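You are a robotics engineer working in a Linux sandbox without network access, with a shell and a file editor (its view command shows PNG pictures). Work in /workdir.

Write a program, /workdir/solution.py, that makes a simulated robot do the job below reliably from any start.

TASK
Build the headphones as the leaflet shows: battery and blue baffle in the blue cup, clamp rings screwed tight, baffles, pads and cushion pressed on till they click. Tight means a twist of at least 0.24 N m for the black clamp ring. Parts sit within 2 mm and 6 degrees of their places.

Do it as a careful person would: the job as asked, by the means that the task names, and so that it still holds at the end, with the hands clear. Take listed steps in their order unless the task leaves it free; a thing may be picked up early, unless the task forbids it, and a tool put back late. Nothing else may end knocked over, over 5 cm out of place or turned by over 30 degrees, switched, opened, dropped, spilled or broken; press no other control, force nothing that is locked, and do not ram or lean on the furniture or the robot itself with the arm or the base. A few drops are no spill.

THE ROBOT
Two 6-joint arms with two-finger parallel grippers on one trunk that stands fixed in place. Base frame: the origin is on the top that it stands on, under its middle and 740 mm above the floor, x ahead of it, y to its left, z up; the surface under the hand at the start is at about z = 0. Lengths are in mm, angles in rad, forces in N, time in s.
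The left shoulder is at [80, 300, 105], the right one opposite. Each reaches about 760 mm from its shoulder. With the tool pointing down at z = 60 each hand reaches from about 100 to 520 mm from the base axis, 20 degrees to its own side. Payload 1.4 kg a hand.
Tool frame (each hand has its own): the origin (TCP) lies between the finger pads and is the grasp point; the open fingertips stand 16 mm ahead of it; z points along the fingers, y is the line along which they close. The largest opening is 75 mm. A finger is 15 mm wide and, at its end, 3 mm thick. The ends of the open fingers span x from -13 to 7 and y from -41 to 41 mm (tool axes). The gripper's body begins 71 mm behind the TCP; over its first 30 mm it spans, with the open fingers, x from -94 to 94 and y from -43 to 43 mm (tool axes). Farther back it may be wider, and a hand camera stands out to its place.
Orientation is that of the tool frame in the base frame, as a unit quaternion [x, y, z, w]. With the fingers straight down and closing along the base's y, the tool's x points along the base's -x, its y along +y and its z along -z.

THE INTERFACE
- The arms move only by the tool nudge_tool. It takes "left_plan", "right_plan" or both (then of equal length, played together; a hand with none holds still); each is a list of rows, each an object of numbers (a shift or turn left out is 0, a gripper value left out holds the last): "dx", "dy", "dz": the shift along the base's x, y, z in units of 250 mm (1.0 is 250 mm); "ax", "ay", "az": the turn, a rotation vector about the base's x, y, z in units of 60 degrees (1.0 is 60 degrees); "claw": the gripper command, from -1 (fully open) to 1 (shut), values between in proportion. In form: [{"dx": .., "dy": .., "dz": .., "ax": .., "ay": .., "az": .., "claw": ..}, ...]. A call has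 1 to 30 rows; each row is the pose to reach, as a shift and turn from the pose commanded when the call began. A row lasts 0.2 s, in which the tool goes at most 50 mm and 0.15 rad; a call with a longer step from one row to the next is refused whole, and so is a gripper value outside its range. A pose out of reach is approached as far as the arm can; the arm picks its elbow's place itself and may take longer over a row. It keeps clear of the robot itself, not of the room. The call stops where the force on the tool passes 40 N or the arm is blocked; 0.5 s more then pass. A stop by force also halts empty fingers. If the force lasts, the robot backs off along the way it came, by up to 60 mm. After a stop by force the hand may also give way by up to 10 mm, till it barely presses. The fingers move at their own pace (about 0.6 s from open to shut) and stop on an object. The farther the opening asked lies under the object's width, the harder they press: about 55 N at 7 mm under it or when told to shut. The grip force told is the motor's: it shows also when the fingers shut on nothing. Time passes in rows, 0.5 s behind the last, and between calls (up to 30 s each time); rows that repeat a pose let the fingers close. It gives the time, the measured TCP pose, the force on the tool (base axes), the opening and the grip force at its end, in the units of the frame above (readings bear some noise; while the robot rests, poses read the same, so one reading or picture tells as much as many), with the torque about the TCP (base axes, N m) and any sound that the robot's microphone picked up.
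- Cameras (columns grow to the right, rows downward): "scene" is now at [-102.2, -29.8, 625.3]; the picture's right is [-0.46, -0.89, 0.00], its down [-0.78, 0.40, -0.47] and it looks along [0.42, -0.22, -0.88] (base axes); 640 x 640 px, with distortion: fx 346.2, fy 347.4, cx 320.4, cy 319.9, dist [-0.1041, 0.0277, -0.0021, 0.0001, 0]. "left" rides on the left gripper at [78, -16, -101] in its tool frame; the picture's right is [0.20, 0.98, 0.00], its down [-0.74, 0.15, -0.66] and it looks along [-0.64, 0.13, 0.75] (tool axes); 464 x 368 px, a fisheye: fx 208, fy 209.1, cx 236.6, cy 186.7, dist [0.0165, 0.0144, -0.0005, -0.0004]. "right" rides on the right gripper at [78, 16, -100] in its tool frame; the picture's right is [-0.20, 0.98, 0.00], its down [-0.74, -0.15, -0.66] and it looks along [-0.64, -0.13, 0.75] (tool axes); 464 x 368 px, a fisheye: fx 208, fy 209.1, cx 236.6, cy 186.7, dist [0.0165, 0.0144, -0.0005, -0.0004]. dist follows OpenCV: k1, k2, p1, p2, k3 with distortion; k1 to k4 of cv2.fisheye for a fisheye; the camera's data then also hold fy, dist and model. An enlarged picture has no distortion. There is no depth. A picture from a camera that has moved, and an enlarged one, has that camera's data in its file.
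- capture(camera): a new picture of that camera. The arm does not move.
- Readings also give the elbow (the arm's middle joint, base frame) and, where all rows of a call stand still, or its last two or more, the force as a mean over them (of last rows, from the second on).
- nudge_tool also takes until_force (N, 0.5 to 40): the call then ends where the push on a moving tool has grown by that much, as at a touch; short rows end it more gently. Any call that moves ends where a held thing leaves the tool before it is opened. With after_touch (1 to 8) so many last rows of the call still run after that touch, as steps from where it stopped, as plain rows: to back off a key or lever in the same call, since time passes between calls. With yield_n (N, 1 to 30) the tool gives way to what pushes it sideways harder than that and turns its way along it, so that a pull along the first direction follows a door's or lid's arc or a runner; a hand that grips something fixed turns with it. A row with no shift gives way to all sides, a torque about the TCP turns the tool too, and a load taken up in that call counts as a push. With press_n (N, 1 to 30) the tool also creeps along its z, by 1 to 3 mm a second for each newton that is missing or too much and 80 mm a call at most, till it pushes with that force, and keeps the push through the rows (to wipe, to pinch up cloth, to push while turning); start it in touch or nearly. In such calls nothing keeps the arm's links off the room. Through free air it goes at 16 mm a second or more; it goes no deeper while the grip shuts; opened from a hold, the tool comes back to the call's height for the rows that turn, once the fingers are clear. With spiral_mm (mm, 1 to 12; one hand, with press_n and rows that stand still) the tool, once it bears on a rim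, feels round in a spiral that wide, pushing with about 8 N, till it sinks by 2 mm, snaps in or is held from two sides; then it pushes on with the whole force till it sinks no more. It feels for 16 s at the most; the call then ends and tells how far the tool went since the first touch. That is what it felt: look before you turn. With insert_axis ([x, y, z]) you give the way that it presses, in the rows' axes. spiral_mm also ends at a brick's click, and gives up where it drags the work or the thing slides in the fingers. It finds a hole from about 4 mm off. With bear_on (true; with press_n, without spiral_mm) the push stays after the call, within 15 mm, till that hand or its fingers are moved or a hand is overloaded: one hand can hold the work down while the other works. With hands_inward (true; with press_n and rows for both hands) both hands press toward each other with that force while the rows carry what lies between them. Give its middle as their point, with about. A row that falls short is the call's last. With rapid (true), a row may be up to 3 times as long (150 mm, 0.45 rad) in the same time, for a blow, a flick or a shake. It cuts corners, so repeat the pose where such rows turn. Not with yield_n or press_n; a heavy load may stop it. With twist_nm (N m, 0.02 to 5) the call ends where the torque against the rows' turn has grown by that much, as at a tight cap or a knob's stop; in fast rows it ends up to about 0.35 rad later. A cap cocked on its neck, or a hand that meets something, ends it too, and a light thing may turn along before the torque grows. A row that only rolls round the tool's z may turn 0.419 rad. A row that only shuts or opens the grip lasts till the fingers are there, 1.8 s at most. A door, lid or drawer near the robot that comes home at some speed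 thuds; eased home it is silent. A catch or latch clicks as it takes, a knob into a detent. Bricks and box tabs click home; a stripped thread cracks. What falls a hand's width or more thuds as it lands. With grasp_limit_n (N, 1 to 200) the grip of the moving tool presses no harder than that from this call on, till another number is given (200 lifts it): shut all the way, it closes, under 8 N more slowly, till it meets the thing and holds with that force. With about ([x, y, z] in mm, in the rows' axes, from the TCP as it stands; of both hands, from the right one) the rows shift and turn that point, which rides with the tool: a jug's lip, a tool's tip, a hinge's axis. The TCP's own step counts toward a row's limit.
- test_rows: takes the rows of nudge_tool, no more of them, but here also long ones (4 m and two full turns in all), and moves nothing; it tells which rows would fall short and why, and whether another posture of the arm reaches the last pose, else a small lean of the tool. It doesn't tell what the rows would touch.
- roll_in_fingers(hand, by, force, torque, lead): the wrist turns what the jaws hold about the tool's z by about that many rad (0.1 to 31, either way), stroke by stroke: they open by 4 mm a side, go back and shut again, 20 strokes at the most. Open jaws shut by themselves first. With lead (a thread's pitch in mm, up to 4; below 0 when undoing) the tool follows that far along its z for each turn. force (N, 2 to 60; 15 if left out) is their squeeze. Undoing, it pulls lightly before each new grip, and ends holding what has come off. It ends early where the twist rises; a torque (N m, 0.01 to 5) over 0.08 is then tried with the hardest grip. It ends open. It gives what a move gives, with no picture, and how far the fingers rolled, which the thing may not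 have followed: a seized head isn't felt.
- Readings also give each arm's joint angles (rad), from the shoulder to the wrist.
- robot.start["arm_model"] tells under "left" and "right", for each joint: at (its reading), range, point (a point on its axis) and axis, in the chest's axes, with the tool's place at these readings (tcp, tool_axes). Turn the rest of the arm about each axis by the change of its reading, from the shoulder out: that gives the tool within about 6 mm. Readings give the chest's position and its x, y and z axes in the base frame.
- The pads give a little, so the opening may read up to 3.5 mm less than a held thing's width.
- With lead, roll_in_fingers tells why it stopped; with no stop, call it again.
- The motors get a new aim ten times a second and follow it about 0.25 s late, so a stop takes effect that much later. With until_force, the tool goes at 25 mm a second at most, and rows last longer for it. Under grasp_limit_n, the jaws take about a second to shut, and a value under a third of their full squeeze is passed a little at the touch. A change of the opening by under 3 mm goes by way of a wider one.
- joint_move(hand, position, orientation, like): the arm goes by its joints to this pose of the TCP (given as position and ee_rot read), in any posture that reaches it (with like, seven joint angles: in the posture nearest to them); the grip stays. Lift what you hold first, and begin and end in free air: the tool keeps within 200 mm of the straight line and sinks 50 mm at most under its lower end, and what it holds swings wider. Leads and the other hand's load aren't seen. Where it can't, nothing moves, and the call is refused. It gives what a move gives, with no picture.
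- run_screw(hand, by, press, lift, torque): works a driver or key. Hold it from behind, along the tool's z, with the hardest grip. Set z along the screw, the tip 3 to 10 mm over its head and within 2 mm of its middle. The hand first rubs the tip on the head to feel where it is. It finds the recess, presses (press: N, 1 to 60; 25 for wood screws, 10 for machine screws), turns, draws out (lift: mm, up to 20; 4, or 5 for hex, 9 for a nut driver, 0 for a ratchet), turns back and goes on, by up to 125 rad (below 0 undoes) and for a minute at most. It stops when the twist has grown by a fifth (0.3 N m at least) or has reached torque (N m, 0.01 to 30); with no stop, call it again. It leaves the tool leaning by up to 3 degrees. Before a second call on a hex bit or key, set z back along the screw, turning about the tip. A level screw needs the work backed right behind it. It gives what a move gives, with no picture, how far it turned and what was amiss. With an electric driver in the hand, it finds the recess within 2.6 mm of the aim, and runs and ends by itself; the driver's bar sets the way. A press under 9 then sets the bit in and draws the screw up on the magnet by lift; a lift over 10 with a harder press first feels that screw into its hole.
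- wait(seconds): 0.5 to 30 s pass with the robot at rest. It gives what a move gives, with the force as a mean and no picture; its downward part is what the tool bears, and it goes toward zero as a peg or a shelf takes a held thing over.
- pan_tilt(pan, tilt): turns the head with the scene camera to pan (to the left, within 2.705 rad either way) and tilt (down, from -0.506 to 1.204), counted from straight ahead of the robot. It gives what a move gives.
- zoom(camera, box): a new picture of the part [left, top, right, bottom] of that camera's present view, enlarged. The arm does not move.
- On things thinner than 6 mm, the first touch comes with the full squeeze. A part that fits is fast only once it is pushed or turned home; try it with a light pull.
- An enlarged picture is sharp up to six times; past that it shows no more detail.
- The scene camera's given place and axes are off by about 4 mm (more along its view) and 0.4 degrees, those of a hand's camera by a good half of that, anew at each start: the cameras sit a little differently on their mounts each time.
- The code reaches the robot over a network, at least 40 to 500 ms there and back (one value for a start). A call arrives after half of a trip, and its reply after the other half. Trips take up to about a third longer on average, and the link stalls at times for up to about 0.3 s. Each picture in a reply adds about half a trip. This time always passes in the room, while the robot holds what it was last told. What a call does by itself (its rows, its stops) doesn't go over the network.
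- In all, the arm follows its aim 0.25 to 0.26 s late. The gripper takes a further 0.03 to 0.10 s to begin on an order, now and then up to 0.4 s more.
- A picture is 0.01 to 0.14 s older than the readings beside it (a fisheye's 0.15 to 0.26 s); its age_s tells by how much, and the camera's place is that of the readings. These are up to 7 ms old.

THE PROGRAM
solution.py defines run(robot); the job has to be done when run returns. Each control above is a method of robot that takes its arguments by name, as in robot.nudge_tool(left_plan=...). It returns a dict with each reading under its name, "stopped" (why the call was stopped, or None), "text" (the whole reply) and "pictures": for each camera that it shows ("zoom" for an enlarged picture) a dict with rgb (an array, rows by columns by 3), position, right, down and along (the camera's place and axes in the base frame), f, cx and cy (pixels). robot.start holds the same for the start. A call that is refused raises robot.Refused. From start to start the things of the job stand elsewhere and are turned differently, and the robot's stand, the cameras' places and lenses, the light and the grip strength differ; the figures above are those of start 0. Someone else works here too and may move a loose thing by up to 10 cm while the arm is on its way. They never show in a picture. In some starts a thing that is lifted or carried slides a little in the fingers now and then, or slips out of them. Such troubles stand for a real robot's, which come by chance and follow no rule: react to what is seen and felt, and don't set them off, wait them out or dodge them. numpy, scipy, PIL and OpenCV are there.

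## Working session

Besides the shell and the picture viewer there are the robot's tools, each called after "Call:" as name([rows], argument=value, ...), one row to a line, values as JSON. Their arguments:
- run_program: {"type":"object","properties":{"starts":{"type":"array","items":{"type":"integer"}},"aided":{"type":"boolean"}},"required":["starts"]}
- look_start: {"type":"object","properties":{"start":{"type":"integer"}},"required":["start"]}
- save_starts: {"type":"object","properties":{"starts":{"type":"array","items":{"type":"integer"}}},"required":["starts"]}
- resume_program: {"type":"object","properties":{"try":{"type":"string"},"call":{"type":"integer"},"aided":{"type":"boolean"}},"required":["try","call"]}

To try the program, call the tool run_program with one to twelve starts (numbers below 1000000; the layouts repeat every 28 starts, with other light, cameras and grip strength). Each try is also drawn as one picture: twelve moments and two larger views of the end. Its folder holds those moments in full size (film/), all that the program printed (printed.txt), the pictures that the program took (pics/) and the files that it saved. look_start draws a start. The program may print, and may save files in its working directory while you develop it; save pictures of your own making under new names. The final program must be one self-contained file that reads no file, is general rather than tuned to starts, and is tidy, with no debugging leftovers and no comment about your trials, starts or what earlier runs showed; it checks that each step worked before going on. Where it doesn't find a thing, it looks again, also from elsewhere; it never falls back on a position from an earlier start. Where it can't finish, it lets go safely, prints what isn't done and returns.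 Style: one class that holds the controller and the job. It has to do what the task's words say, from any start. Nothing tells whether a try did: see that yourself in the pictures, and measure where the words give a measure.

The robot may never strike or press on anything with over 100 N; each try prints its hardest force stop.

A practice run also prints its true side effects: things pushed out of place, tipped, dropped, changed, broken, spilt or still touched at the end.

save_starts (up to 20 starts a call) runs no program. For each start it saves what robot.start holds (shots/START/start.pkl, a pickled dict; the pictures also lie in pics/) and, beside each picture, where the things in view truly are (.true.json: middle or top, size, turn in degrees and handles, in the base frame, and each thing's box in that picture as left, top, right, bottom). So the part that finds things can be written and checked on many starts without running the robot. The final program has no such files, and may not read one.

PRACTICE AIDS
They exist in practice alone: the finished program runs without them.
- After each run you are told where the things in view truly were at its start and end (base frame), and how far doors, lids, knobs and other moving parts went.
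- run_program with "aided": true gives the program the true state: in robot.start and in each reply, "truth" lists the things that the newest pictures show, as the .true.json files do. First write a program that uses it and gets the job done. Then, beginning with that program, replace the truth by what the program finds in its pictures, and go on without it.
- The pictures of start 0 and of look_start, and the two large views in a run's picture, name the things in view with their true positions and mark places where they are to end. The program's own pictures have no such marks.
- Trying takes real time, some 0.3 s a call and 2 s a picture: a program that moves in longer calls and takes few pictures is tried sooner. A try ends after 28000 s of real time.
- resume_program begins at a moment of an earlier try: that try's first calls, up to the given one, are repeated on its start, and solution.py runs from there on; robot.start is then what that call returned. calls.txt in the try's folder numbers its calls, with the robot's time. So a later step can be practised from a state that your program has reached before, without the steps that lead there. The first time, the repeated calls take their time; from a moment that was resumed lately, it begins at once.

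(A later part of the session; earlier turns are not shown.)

```bash
cd /workdir; wc -l src/*.py; cat src/60_plan.py
```

```text
   90 src/10_math.py
   94 src/20_shape.py
  204 src/25_parts.py
  216 src/30_vision.py
   59 src/40_kin.py
  191 src/50_arm.py
  288 src/60_plan.py
  179 src/70_look.py
  130 src/80_find.py
  312 src/90_job.py
 1763 total

    # ------------------------------------------------------------ planning

    def fixed(self):
        """Shapes and poses of the board's fixtures and of the frame with what it holds."""
        things = [(FIXTURES, self.board)] + [(self.models[place], self.place_pose(place)) for place in PLACES]
        return things + [(POCKET, self.place_pose(place)) for place in TINT]

    def obstacles(self, but=None):
        return self.fixed() + [(part.kind.model, part.pose) for part in self.loose if part is not but]

    def clearance(self, points, but=None):
        """Least distances of sets of points from the table and the board, and from the things on them."""
        ground = np.minimum(points[..., 2], distances(GROUND, carry(inv(self.board), points))[0]).min(-1)
        gaps = np.full(points.shape[:-1], 20.)
        low = points[..., 2] < 100
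        for model, T in self.obstacles(but):
            local = carry(inv(T), points[low])
            near = norm(local[:, :2], axis=1) < model.reach + 20
            gap = np.full(len(local), 20.)
            gap[near] = distances(model, local[near]).min(0)
            gaps[low] = np.minimum(gaps[low], gap)
        return ground, gaps.min(-1)

    def posts(self, but=None):
        """Rows of x, y, top and radius of upright cylinders round everything that stands on the board or the table."""
        posts = [np.c_[carry(T, model.cylinders[:, [0, 1, 3]]), model.cylinders[:, 2]] for model, T in self.fixed()]
        for part in self.loose:
            if part is not but:
                points, at = carry(part.pose, part.kind.skin), middle(part)[:2]
                posts.append([*at, points[:, 2].max(), norm(points[:, :2] - at, axis=1).max()])
        return np.vstack(posts)

    def lack(self, points, but=None, margin=12):
        """How much higher points would have to be to pass over everything."""
        posts, points = self.posts(but), points[points[..., 2] < 110]
        over = norm(points[:, None, :2] - posts[:, :2], axis=-1) < posts[:, 3] + margin
        return np.max(np.maximum((over * posts[:, 2]).max(1), BOARD_TOP + 4) + margin - points[:, 2], initial=-99)

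    def leeway(self, arm, q, opening):
        """How much room an arm has at joint angles: its hand to the leaflet and the sides of the room; and the least
        of the other gaps: of its links to those, of its hand to the robot, and to the other arm at its home."""
        links, other = skeleton(arm.chain, q), self.arms[arm.side > 0]
        tool = self.tool(arm, q)
        of_hand, of_links = (np.min([distances(model, carry(inv(T), points)).min(0).min(-1) for model, T in
                                     ((ROOM, self.board), (LEAFLET, self.leaflet))], 0)
                             for points in (carry(tool, hand_points(opening)), links))
        whole = np.concatenate([carry(tool, HAND_BODY), links], -2)
        gaps = [of_links - 45, self.own_gap(arm, q, opening) + 7, nearest(whole, self.body(other, other.home)) - 45]
        return np.array([of_hand, np.min(gaps, 0)])

    def own_gap(self, arm, q, opening):
        """The gap between a hand and the trunk or the two lowest links of its arm."""
        balls = (HAND_BALLS[:, :3] + np.outer(HAND_BALLS[:, 4], [0, 1 - opening / 75, 0])) * [1, -arm.side, 1]
        balls = carry(forward(arm.chain, q), balls)
        to_links = norm(balls[..., None, :] - skeleton(arm.chain, q)[..., None, :12, :], axis=-1).min(-1) - 37
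        return (np.minimum(distances(TRUNK, balls).min(0), to_links) - HAND_BALLS[:, 3]).min(-1)

    def body(self, arm, q):
        """Points on an arm and its hand."""
        return np.vstack([skeleton(arm.chain, q), carry(self.tool(arm, q), HAND_BODY)])

    def strain(self, arm, poses, opening, but=None, snug=0, rise=RISE):
        """How awkward tool poses are to take, coming from rise mm higher.  From HOPELESS on, they won't do.
        snug is by how much the hand may come nearer to things than usual."""
        q, room = self.joints(arm, poses)
        raised, room_above = self.joints(arm, backed_off(poses, rise), q)
        room = np.minimum(room, room_above + .025)
        cost = np.full(room.shape, np.inf)
        ok = (room > .045 - .0075 * snug) & ~self.is_shunned(arm, poses)
        if ok.any():
            poses, q, room = poses[ok], q[ok], room[ok]
            ground, gap = self.clearance(carry(poses, hand_points(opening)), but)
            leeway = self.leeway(arm, np.array([q, raised[ok]]), opening).min((0, 1))
            out = norm(poses[:, :2, 3] - arm.chain.base, axis=-1)
            hits = np.max([.5 - ground, 1.2 - gap, (8 - leeway) / 2], 0) - snug
            terms = [(6 - gap) / (4 if snug else 2), (60 - leeway) / 25, (20 - leeway) / 6, (.25 - room) / .15,
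                     (.11 - room) / .03, (out - 380) / 80, tilt(poses @ pose(turn=(pi, 0, 0))) / .4, abs(q[:, 5]) / 2.5,
                     (.2 - gap) * 3]
            cost[ok] = np.square(np.maximum(terms, 0)).sum(0) + (hits > 0) * (HOPELESS + 10 * hits)
        return cost

    def is_shunned(self, arm, poses):
        gaps = [norm(change(T, poses) * LEVER, axis=-1) for other, T in self.shunned if other is arm]
        return np.min(gaps, 0) < 25 if gaps else np.zeros(poses.shape[:-2], bool)

    def grips(self, kind, start, but, extreme=False, short=0):
        """For each arm and grip that can take a part at start: the tool's poses on it, and how awkward each is.  A cant
        tips the closing line while the fingers go round the part, which then tips with them as they shut.  short is
        how far the fingers stay off the part's middle."""
        pitches, found = np.arange(-12, 13) / 10 if extreme else np.arange(-4, 5) / 5, []
        for arm, (grip, width), cant in product(self.arms, kind.grips, (0, -.25, .25) if extreme else [0]):
            if tilt(start @ grip) < 1.1:
                holds = np.array([symmetries(kind) @ grip_pose(grip @ pose((short, 0, 0)), pitch) for pitch in pitches])
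                tip = pose(TIP, (cant, 0, 0)) @ pose(-TIP)
                costs = self.strain(arm, start @ holds @ tip, width + 10, but) + 30 * abs(cant)
                ok = costs.min(1) < HOPELESS
                if ok.any():
                    found.append(Record(arm=arm, grip=grip, width=width, tip=tip, start=start, holds=holds[ok],
                                        costs=costs[ok], pitches=pitches[ok]))
        return found

    def variants(self, way, later, pull=None):
        """A grip in each of its poses that will do, given how awkward each is later on."""
        ok = way.costs + later < HOPELESS
        return [Record(arm=way.arm, hold=hold, tip=way.tip, width=way.width, pick=pick, cost=cost, pull=pull,
                       pose=way.start @ hold, rise=RISE, opening=way.width + 10)
                for hold, pick, cost in zip(way.holds[ok] @ way.tip, way.costs[ok], (way.costs + later)[ok])]

    def options(self, grips, goal, but):
        """The ways in which some grips can set their part down at goal, best first.  Pitching the hand toward its
        camera spoils the view."""
        found = []
        for way in grips:
            if tilt(goal @ way.grip) < 1.15:
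                places = self.strain(way.arm, goal @ way.holds, way.width + 3, but, .7).min(1)
                found += self.variants(way, (places + (way.pitches.clip(0) / .25) ** 2)[:, None])
        return sorted(found, key=lambda option: option.cost)

    def pulls(self, part):
        """The ways, best first, to take a part by its side and pull it along the table, out of a tight spot."""
        found, skin = [], carry(pose((0, 0, 2)) @ part.pose, part.kind.skin)
        pulls = [yaw(k * pi / 6) @ pose((40, 0, 0)) @ yaw(-k * pi / 6) for k in range(12)]
        pulls = [pull for pull in pulls if min(self.clearance(carry(pull, skin), part)) > 1]
        for way, pull in product(sum((self.grips(part.kind, part.pose, part, True, short) for short in (-9, 9)), []), pulls):
            found += self.variants(way, self.strain(way.arm, pull @ part.pose @ way.holds, way.width + 10, part), pull)
        return sorted(found, key=lambda option: option.cost)

    def rest(self, kind, T):
        """A pose raised or lowered until the part lies on the board or the table, or at its height in a cup."""
        points = carry(T, kind.skin)
        over = distances(GROUND, carry(inv(self.board), points) * [1, 1, 0] - [0, 0, 6]) < 0
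        ground = (over * (BOARD_TOP + GROUND.cylinders[:, 3:])).max(0)
        seat = kind.seat[2, 3] * (self.place_at(carry(T, kind.middle)) in TINT)
        return pose((0, 0, seat + (ground - points[:, 2]).max())) @ T

    def free_spots(self, part):
        """Points of the board with room for a part and the fingers round it, the nearest to the part first."""
        spots = carry(self.board, np.array([(x, y, 0) for x in range(-120, 120, 20) for y in range(-340, 341, 20)]))
        posts = self.posts(part)
        room = (norm(spots[:, None, :2] - posts[:, :2], axis=-1) - posts[:, 3]).min(1)
        spots = spots[room > min(part.kind.radius + 22, np.sort(room)[-12])]
        return spots[norm(spots - part.pose[:3, 3], axis=1).argsort()]

    def stopover(self, part, goal):
        """The best pose on the board to which one grip can bring a part, for another to take it on toward its goal:
        one in which it rights itself by a step; failing that, just as it lies now."""
        kind, found = part.kind, [Record(cost=np.inf, pose=None, options=[])]
        spots = self.free_spots(part)
        spots = spots[np.linspace(0, len(spots) - 1, 14).astype(int)]
        lean = nearest_lean(kind, part.pose)[0]
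        righted = pose(turn=(0, kind.leans[lean], 0))
        fallen = pose(turn=(0, nearest_lean(kind, righted)[0], 0))
        for extreme, (before, after) in product((False, True), ((righted, fallen), (part.pose, part.pose))):
            grips = self.grips(kind, part.pose, part, extreme)
            angles = np.arange(1 if kind.symmetry == ROUND and before is righted else 8) * pi / 4
            for spot, angle in product(spots, angles):
                T, lying = (self.rest(kind, pose(spot) @ yaw(angle) @ pose(-carry(turn, kind.middle)) @ turn)
                            for turn in (before, after))
                first = [] if self.is_shunned(None, T) else self.options(grips, pose((0, 0, 1.5)) @ T, part)
                again = self.grips(kind, lying, part) if first else []
                costs = [option.cost for option in self.options(again, goal, part)]
                costs += [30 + way.costs.min() for way in again if lean]
                if costs:
                    cost = first[0].cost + min(costs) + norm(spot - part.pose[:3, 3]) / 300
                    found.append(Record(cost=cost, pose=T, options=first))
            if len(found) > 1:
                break
        return min(found, key=lambda stop: stop.cost)

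    def ways(self, part, goal):
        """The grips to take on a part, best first, and the stopover that they lead to (None: they lead to its goal).
        A part that lies askew or awkwardly is rather laid flat in a handy spot first, for a surer grip."""
        options = self.options(self.grips(part.kind, part.pose, part), goal, part)
        askew = nearest_lean(part.kind, part.pose)[1] > .15
        cost = options[0].cost + 10 * askew if options else np.inf
        if cost > 7:
            stop = self.stopover(part, goal)
            if stop.cost + 3 < cost:
                return stop.options, stop.pose
        return options or (self.pulls(part) if part.sure else []), None

    def route(self, arm, goal, pull, aside, roll):
        """Joint path up, across over everything and down to the joint angles goal.  Its middle is drawn toward the
        arm's base by pull mm and away from the arm's side of the room by aside mm, and the hand's ends swing by roll mm."""
        ends = np.array([arm.q, goal])
        body = hand_points(max(arm.opening, 40))
        if arm.part:
            body = np.vstack([body, carry(arm.held, arm.part.kind.skin[::len(arm.part.kind.skin) // 80 + 1])])
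        tips = self.tool(arm, ends)
        tops, raised_tips = ends, tips.copy()
        for _ in range(2):
            between = self.tool(arm, np.linspace(*tops, 20))
            length = norm(change(between[:-1], between[1:]) * LEVER * [1, 1, 1, 2, 2, 2], axis=1).sum()
            shares = np.linspace(0, 1, int((length + 2 * norm([pull, aside, 2 * roll])) / 28) + 2)
            shares = (shares + (1 - np.cos(shares * pi)) / 2)[:, None] / 2
            across = tops[0] + shares * (tops[1] - tops[0]) + np.sin(shares * pi) * [0, 0, 0, 0, 0, roll] / LEVER
            level = self.tool(arm, across)
            detour = pull * unit(level[:, :2, 3] - arm.chain.base) + [0, aside * arm.side]
            level[:, :2, 3] -= detour * np.sin(shares * pi)
            level[:, 2, 3] = tips[:, 2, 3].min()
            height = level[0, 2, 3] + self.lack(carry(level, body), arm.part)
            raised_tips[:, 2, 3] = np.maximum(tips[:, 2, 3], height)
            level[:, 2, 3] = raised_tips[0, 2, 3] + shares[:, 0] * np.diff(raised_tips[:, 2, 3])
            across, room = self.joints(arm, level, across)
            if room.min() < -.3:
                return None
            across = np.clip(across, *(arm.chain.limits + [.02, -.02]).T)
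            tops = across[[0, -1]]
        up, down = (np.linspace(a, b, 2 + int(rise / 20))[1:] for a, b, rise in
                    zip((arm.q, tops[1]), (tops[0], goal), (raised_tips - tips)[:, 2, 3]))
        return np.vstack([up, across[1:], down])

    def routes(self, arm, goal):
        """Joint paths to the joint angles goal: those as roomy as their ends, then those with a narrow passage."""
        narrow = []
        for path in (self.route(arm, goal, *detour) for detour in DETOURS):
            if path is not None:
                hand, rest = self.leeway(arm, path, arm.opening)
                if hand.min() > min(26, hand[0], hand[-1]) - 6:
                    if rest.min() > min(26, *rest[:3], *rest[-3:]) - 6:
                        yield path
                    elif rest.min() > 8:
                        narrow.append(Record(path=path, room=rest.min()))
        yield from (route.path for route in sorted(narrow, key=lambda route: -route.room))

    def objection(self, arm, path):
        """What the robot says against a joint path, if anything."""
        text = self.call('test_rows', **{arm.name + '_plan': self.rows(arm, forward(arm.chain, path))})['text']
        return text if 'fall short' in text else ''

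    def plan(self, arm, T, then):
        """A joint path to a tool pose, from which the pose then is in reach, or None if there is no clear one."""
        goal, room = self.joints(arm, T)
        last = [goal, self.joints(arm, then, goal)[0]]
        for _, path in zip(range(8 * (room > 0)), self.routes(arm, goal)):
            objection = self.objection(arm, np.vstack([path[:-1:len(path) // 20 + 1], last]))
            if not objection:
                return path
            if 'no clear posture' in objection:
                break
        return None

    def travel(self, choices):
        """Goes over the first of some choices (of an arm, a pose for it and its fingers' opening) to which there is a
        way, as far above it as that choice's rise, and returns it."""
        for _, choice in zip(range(25), (choice for choice in choices if not self.is_shunned(choice.arm, choice.pose))):
            arm = choice.arm
            self.park(self.arms[arm.side > 0])
            if not arm.part and abs(arm.opening - choice.opening) > 3:
                self.jaws(arm, choice.opening)
            path = self.plan(arm, backed_off(choice.pose, choice.rise), choice.pose)
            if path is not None:
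                self.follow(arm, path)
                return choice
            self.shunned.append((arm, choice.pose))
        raise Setback('no way for the arm to get there')

    def ranked(self, arm, poses, costs, rise=0):
        return [Record(arm=arm, pose=poses[k], cost=costs[k], rise=rise, opening=75)
                for k in costs.argsort() if costs[k] < HOPELESS]

    def make_homes(self):
        """Chooses where each arm waits: as far out to its side as the room allows."""
        for arm in self.arms:
            angle = arm.side * np.arcsin(np.clip(arm.side * self.board[1, 3] + 130, -30, 230) / 230)
            T = pose((*arm.chain.base, 110), (0, 0, angle)) @ pose((230, 0, 0)) @ grip_pose(np.eye(4), 0)
            arm.home = self.joints(arm, T)[0]

    def park(self, arm):
        T = self.tool(arm, arm.home)
        if norm(change(self.tool(arm), T) * LEVER) > 30:
            path = self.plan(arm, T, T)
            if path is None:
                raise Setback(f'no way back for the {arm.name} arm')
            self.follow(arm, path)

    def hover(self, arms, point, distances=(65,), roll=0.):
        """Brings one of some arms to where its camera sees a point well, its wrist rolled by about roll."""
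        poses = np.array([pose(point) @ yaw(k * pi / 8) @ grip_pose(np.eye(4), pitch) @ pose((0, 0, -distance))
                          for distance in distances for pitch in np.arange(-3, 4) / 4 for k in range(16)])
        choices = []
        for arm in arms:
            costs = self.strain(arm, pose((0, 0, -20)) @ poses, 75, rise=20) + norm(poses[:, :3, 3] - point, axis=1) / 40
            costs += np.square((self.joints(arm, poses)[0][:, 5] - roll) / (.4 if roll else 2))
            choices += self.ranked(arm, poses, costs)
        return self.travel(sorted(choices, key=lambda choice: choice.cost)).arm
```

```bash
cd /workdir; cat src/90_job.py
```

```text
    # ------------------------------------------------------------ handling

    def choose(self, name, place):
        """The part for a place: one that already lies there, else the one on that side."""
        if self.missing(name) > 0:
            self.survey(name)
        if self.missing(name) > 0:          # it is nowhere else to be seen, so it may have fallen into its place
            self.note(name, self.place_pose(place) @ KINDS[name].seat, 0)
        parts = [part for part in self.loose if part.name == name]
        if not parts:
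            raise Setback(f'no {name} is to be seen')
        return max(parts, key=lambda part: (self.place_at(middle(part)) == place, middle(part)[1] * PLACES[place][1, 3]))

    def approach(self, part, goal):
        """Brings a hand over a part.  Returns the grip to take, the part's pose as seen, and the pose at which it
        has to be set down on its way (None if that grip takes it to its goal)."""
        for _ in range(4):
            options, stop = self.ways(part, goal)
            if not options and not part.sure:
                self.see(self.hover(self.arms, middle(part), (65, 100)), part)
                continue
            option, known = self.travel(options), part.sure
            seen = self.see(option.arm, part)
            T = part.pose @ option.hold
            if norm(change(option.pose, T) * LEVER) < 30:
                if self.strain(option.arm, T[None], option.opening, part)[0] < option.pick + 1.5:
                    return option, seen, stop
                if known:
                    self.shunned.append((option.arm, option.pose))
        raise Setback(f'no sure grip on the {part.name}')

    def grasp(self, part, option, seen):
        """Grips a part from just over it, after one more look."""
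        arm, T = option.arm, seen @ option.hold
        above = carry(seen, part.kind.skin)[:, 2].max() - carry(T, TIP)[2] + 8
        self.glide(arm, backed_off(T, above), 12)
        seen = self.see(arm, part)
        if norm(change(T, seen @ option.hold) * LEVER) > 12:
            raise Setback(f'the {part.name} has moved')
        self.glide(arm, seen @ option.hold, 4)
        self.settle(arm, seen @ option.hold)
        self.jaws(arm, 0)
        arm.part, arm.held, arm.width, part.sure = part, option.tip @ inv(self.tool(arm)) @ seen, option.width, False
        self.feel(arm)

    def lift(self, arm):
        """Lifts the part in a hand a little, and finds how it sits between the fingers."""
        kind = arm.part.kind
        self.glide(arm, pose((0, 0, 22)) @ self.tool(arm), 7)
        self.feel(arm)
        T = self.tool(arm) @ arm.held
        view = self.look(arm, carry(T, kind.middle), kind.radius + 12)
        found = locate(view, kind, [T], 5, (1.5, 1.5, 1.5, .04, .04, .04))
        if found.score > .35:
            arm.held = inv(self.tool(arm)) @ found.pose

    def bring(self, arm, goals, rise):
        """Carries the part in a hand to rise mm over the handiest of some poses, and returns that."""
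        poses = goals @ inv(arm.held)
        costs = self.strain(arm, poses, arm.width + 3, arm.part, 4) + np.arange(len(poses)) / 500
        choice = self.travel(self.ranked(arm, poses, costs, rise))
        self.feel(arm)
        return choice.pose @ arm.held

    def let_go(self, arm):
        """Opens the fingers a little, draws them off the part and opens them fully.  A part that pops out as they
        open is pressed in again.  A finger that is under the part is drawn out low, so as not to tip it."""
        x, y, z = self.tool(arm)[:3, 1]
        under = abs(z) > .35
        for tries_left in 2, 1, 0:
            clicked = self.clicked
            self.relax(arm)
            self.jaws(arm, arm.width + (8 if under else 5))
            if self.clicked or not clicked or not tries_left:
                break
            self.jaws(arm, 0)
            self.press(arm, self.tool(arm))
        arm.part.pose, arm.part = self.tool(arm) @ arm.held, None
        if under:
            ahead = unit(np.array([x, y, 0]) * z) + self.tool(arm)[:3, 2]
            self.glide(arm, pose(unit(ahead) * -14) @ self.tool(arm), 4)
        self.glide(arm, backed_off(self.tool(arm), RISE - 2), 8)
        self.jaws(arm, 75)

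    def set_down(self, arm, goals):
        """Sets the part in a hand down at the handiest of some poses, feeling for what bears it."""
        kind = arm.part.kind
        goal = self.bring(arm, pose((0, 0, 1.5)) @ goals, 15)
        self.check_hold(arm, self.look(arm, carry(self.tool(arm) @ arm.held, kind.middle), kind.radius + 12))
        T = aligned(kind, pose((0, 0, -1.5)) @ goal, self.tool(arm) @ arm.held) @ inv(arm.held)
        self.glide(arm, T, 3)
        for _ in range(4):
            self.follow(arm, self.trace(arm, [T] * 3), push=5)
            rise = carry(self.tool(arm) - T, TIP)[2]
            if abs(rise) < 1.6:
                break
            T = pose((0, 0, rise)) @ T
        self.let_go(arm)

    def put_aside(self, arm):
        """Sets the part in a hand down on a free spot of the board, as it hangs."""
        part = arm.part
        part.pose = self.tool(arm) @ arm.held
        hanging = pose(-middle(part)) @ part.pose
        self.set_down(arm, np.array([self.rest(part.kind, pose(spot) @ yaw(k * pi / 3) @ hanging)
                                     for spot in self.free_spots(part)[:80] for k in range(6)]))

    def press(self, arm, T):
        """Presses down at a tool pose, ever harder, till something clicks."""
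        for force in 8, 14, 20, 26:
            if not self.clicked:
                self.follow(arm, self.trace(arm, [T] * 3), push=force)

    def insert(self, arm, place):
        """Seats the part in a hand.  While it is seen to stay proud or aside, lifts it and allows for that drift."""
        kind, drift = arm.part.kind, np.zeros(3)
        self.bring(arm, self.place_pose(place) @ kind.seat @ symmetries(kind), kind.entry + 12)
        self.glide(arm, pose((0, 0, kind.entry + 6)) @ self.sight(arm, place, 1), 3)
        T = self.sight(arm, place, .5)
        for tolerance in 1.1, 1.2, 1.3, 1.5, 1.7:
            T = pose(-drift) @ T
            if place == 'band':             # the cushion's thick side, which hangs lower, is led by the band
                for shift in (-2, 0, 29), (-2, 0, 22), (1.5, 0, 21):
                    self.glide(arm, pose(shift) @ T, 2)
                self.wiggle(arm, T, 21, 12)
                self.glide(arm, pose((0, 0, -2)) @ T, 2)
            else:
                self.wiggle(arm, T, kind.entry + 3.5, kind.proud - 3)
            self.doubt[30:, 30:] += spread(.7, .7, .006)
            if kind.clicks:
                self.press(arm, self.tool(arm))
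            if self.clicked == kind.clicks:  # it has clicked in; or a ring has caught its thread, and tugs at it
                return
            T = self.sight(arm, place, .5)
            off = change(T @ arm.held, self.tool(arm) @ arm.held)[:3]
            if not kind.clicks and max(norm(off[:2]), off[2] - kind.proud) < tolerance + kind.proud / 3:
                return
            drift = np.clip(drift + off * [.7, .7, 0], -2.5, 2.5)
            self.glide(arm, pose((0, 0, kind.entry + 6) - drift) @ T, 3)
        raise Setback(f'the {arm.part.name} does not go into its place')

    def look_over(self, place):
        """Brings an empty hand over a place."""
        return self.hover(self.arms, carry(self.place_pose(place), OVER), (65, 110))

    def assemble(self, name, place):
        """Brings a part to its place, by way of a stopover if no one grip can, and checks that it sits there."""
        kind = KINDS[name]
        for arm in self.arms:
            if arm.part:                    # after a setback: begin anew, with a free view of the place
                self.put_aside(arm)
                self.watch(self.look_over(place), place, 1)
        for _ in range(6):
            part = self.choose(name, place)
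            there = self.place_at(middle(part)) == place
            if there and (self.clicked if kind.clicks else self.examine(self.look_over(place), part, place, 1)):
                break
            option, seen, stop = self.approach(part, self.place_pose(place) @ kind.seat)
            arm = option.arm
            self.grasp(part, option, seen)
            if option.pull is not None:
                self.glide(arm, pose((0, 0, 1)) @ option.pull @ self.tool(arm), 4)
                self.let_go(arm)
                continue
            if there and kind.clicks and stop is None:      # it may only lack a push
                self.press(arm, self.tool(arm))
            if not (kind.clicks and self.clicked):
                self.lift(arm)
                if stop is not None:
                    self.set_down(arm, stop @ symmetries(kind))
                    self.shunned.append((None, stop))
                    continue
                self.insert(arm, place)
            self.let_go(arm)
            if self.clicked if kind.clicks else self.examine(arm, part, place, .7):
                break
        else:
            raise Setback(f'the {name} does not get to its place')
        self.drop(part)
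        if place != 'band' and kind.seat[2, 3] > 20:
            self.models[place] = shape(*self.models[place].solids, *shifted(kind.model, kind.seat[:3, 3], kind.clicks))

    # ------------------------------------------------------------ screwing

    def ring_poses(self, arm, place):
        """Upright tool poses round the ring of a cup, 0.1 rad apart, in the order in which they screw it down."""
        ring = self.place_pose(place) @ KINDS['ring'].seat
        outward = np.arctan2(*(ring[:2, 3] - arm.chain.base)[::-1])
        grip = grip_pose(pose((0, 0, 7)), 0)
        return np.array([pose(ring[:3, 3]) @ yaw(outward - angle) @ grip for angle in np.arange(-13, 14) * .1])

    def grip_ring(self, arm, place, share):
        """Brings the open fingers to the beginning of a stroke and shuts them on the ring."""
        self.watch(arm, place, share)
        poses = self.ring_poses(arm, place)
        self.glide(arm, poses[0], 5)
        self.settle(arm, poses[0])
        self.jaws(arm, 0, 25)
        if abs(arm.opening - 53) > 4:
            raise Setback('the clamp ring is not between the fingers')
        self.follow(arm, self.trace(arm, poses[[0, 0]]), push=10)
        return poses

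    def screw(self, place):
        """Runs the ring of a cup down, bearing on it so that its baffle stays clicked in, and tightens it."""
        arm = min(self.arms, key=lambda arm: norm(self.place_pose(place)[:2, 3] - arm.chain.base))
        self.travel([Record(arm=arm, pose=self.ring_poses(arm, place)[0], rise=25, opening=64)])
        stiff = False
        for stroke in range(12):
            poses = self.grip_ring(arm, place, .7 if stroke else 1)
            if stiff:                       # the proof: a slow short turn has to meet the full twist
                path = self.trace(arm, [moved(poses[0], change(poses[0], poses[1]) * .4 * k) for k in range(1, 21)])
                tight = self.follow(arm, path, push=10, twist_nm=PROOF_TWIST)
            else:
                tight = self.follow(arm, self.trace(arm, poses[1:]), push=10, twist_nm=RUN_TWIST)
            done, stiff = stiff and tight, tight
            self.doubt[30:, 30:] += spread(.7, .7, .008)
            self.press(arm, self.tool(arm))
            self.relax(arm)
            self.jaws(arm, 64)
            if done and self.clicked:
                break
            here = norm(change(poses, self.tool(arm))[:, 3:], axis=1).argmin()
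            self.follow(arm, self.trace(arm, pose((0, 0, 3)) @ poses[here::-1]))
        else:
            raise Setback('a clamp ring does not get tight')
        self.glide(arm, pose((0, 0, 35)) @ self.tool(arm), 8)
        self.anchor(arm)
        self.models[place] = shape(*self.models[place].solids, *CLAMP)
        self.watch(arm, place, 1)

    # ------------------------------------------------------------ the job

    def is_home(self, arm):
        """Whether the part in a hand has clicked in or is down in its cup, and so may not be lifted."""
        kind, T = arm.part.kind, self.tool(arm) @ arm.held
        gap = min(norm((T - self.place_pose(place) @ kind.seat)[:3, 3]) for place in TINT)
        return self.clicked if kind.clicks else gap < kind.proud + 2.5

    def recover(self):
        """After a setback: lets go of what isn't properly held, and draws low hands up."""
        for part in self.loose:
            part.sure = False
        for arm in self.arms:
            if arm.part and (abs(arm.opening + 1 - arm.width) > 5 or self.is_home(arm)):
                part, arm.part = arm.part, None
                part.pose = self.rest(part.kind, self.tool(arm) @ arm.held)
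            if not arm.part and arm.opening < 70:
                self.jaws(arm, arm.opening + 8)
            x, y, z = carry(self.tool(arm), TIP) - [*arm.chain.base, 0]
            if z < 70:                      # an arm that is stretched out can't go straight up
                self.shift(arm, (*unit(np.array([x, y])) * -15 * (np.hypot(x, y) > 430), 40))
            if arm.adrift:
                self.anchor(arm)

    def attempt(self, action, *arguments):
        """Does a step, anew after each setback."""
        self.shunned = []
        for tries_left in range(7, -1, -1):
            try:
                if tries_left < 7:
                    self.recover()
                return action(*arguments)
            except Setback:
                if not tries_left:
                    raise

    def prepare(self):
        if self.board is None:
            for arm in self.arms:
                self.anchor(arm)
            self.find_frame()
        for arm in self.arms:
            if not arm.calibrated:
                self.calibrate(arm)
        self.survey(self.steps[0][0])

    def withdraw(self):
        for arm in self.arms:
            if arm.part:
                self.put_aside(arm)
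        for arm in self.arms:
            self.park(arm)

    def do_steps(self):
        while self.steps:
            name, place = self.steps[0]
            if name == 'screw':
                self.attempt(self.screw, place)
            else:
                self.clicked = not KINDS[name].clicks
                self.attempt(self.assemble, name, place)
            self.steps.pop(0)

    def build(self):
        try:
            self.attempt(self.prepare)
            self.do_steps()
            print('The headphones are built.')
        except Setback as setback:
            print(f'Gave up, as {setback}.  Not done:', ', '.join(f'{name} ({place})' for name, place in self.steps))
        try:
            self.recover()
            if self.board is not None:
                self.attempt(self.withdraw)
        except Setback as setback:
            print(f'The hands are not drawn back, as {setback}.')


def run(robot):
    HeadphoneBuilder(robot).build()
```

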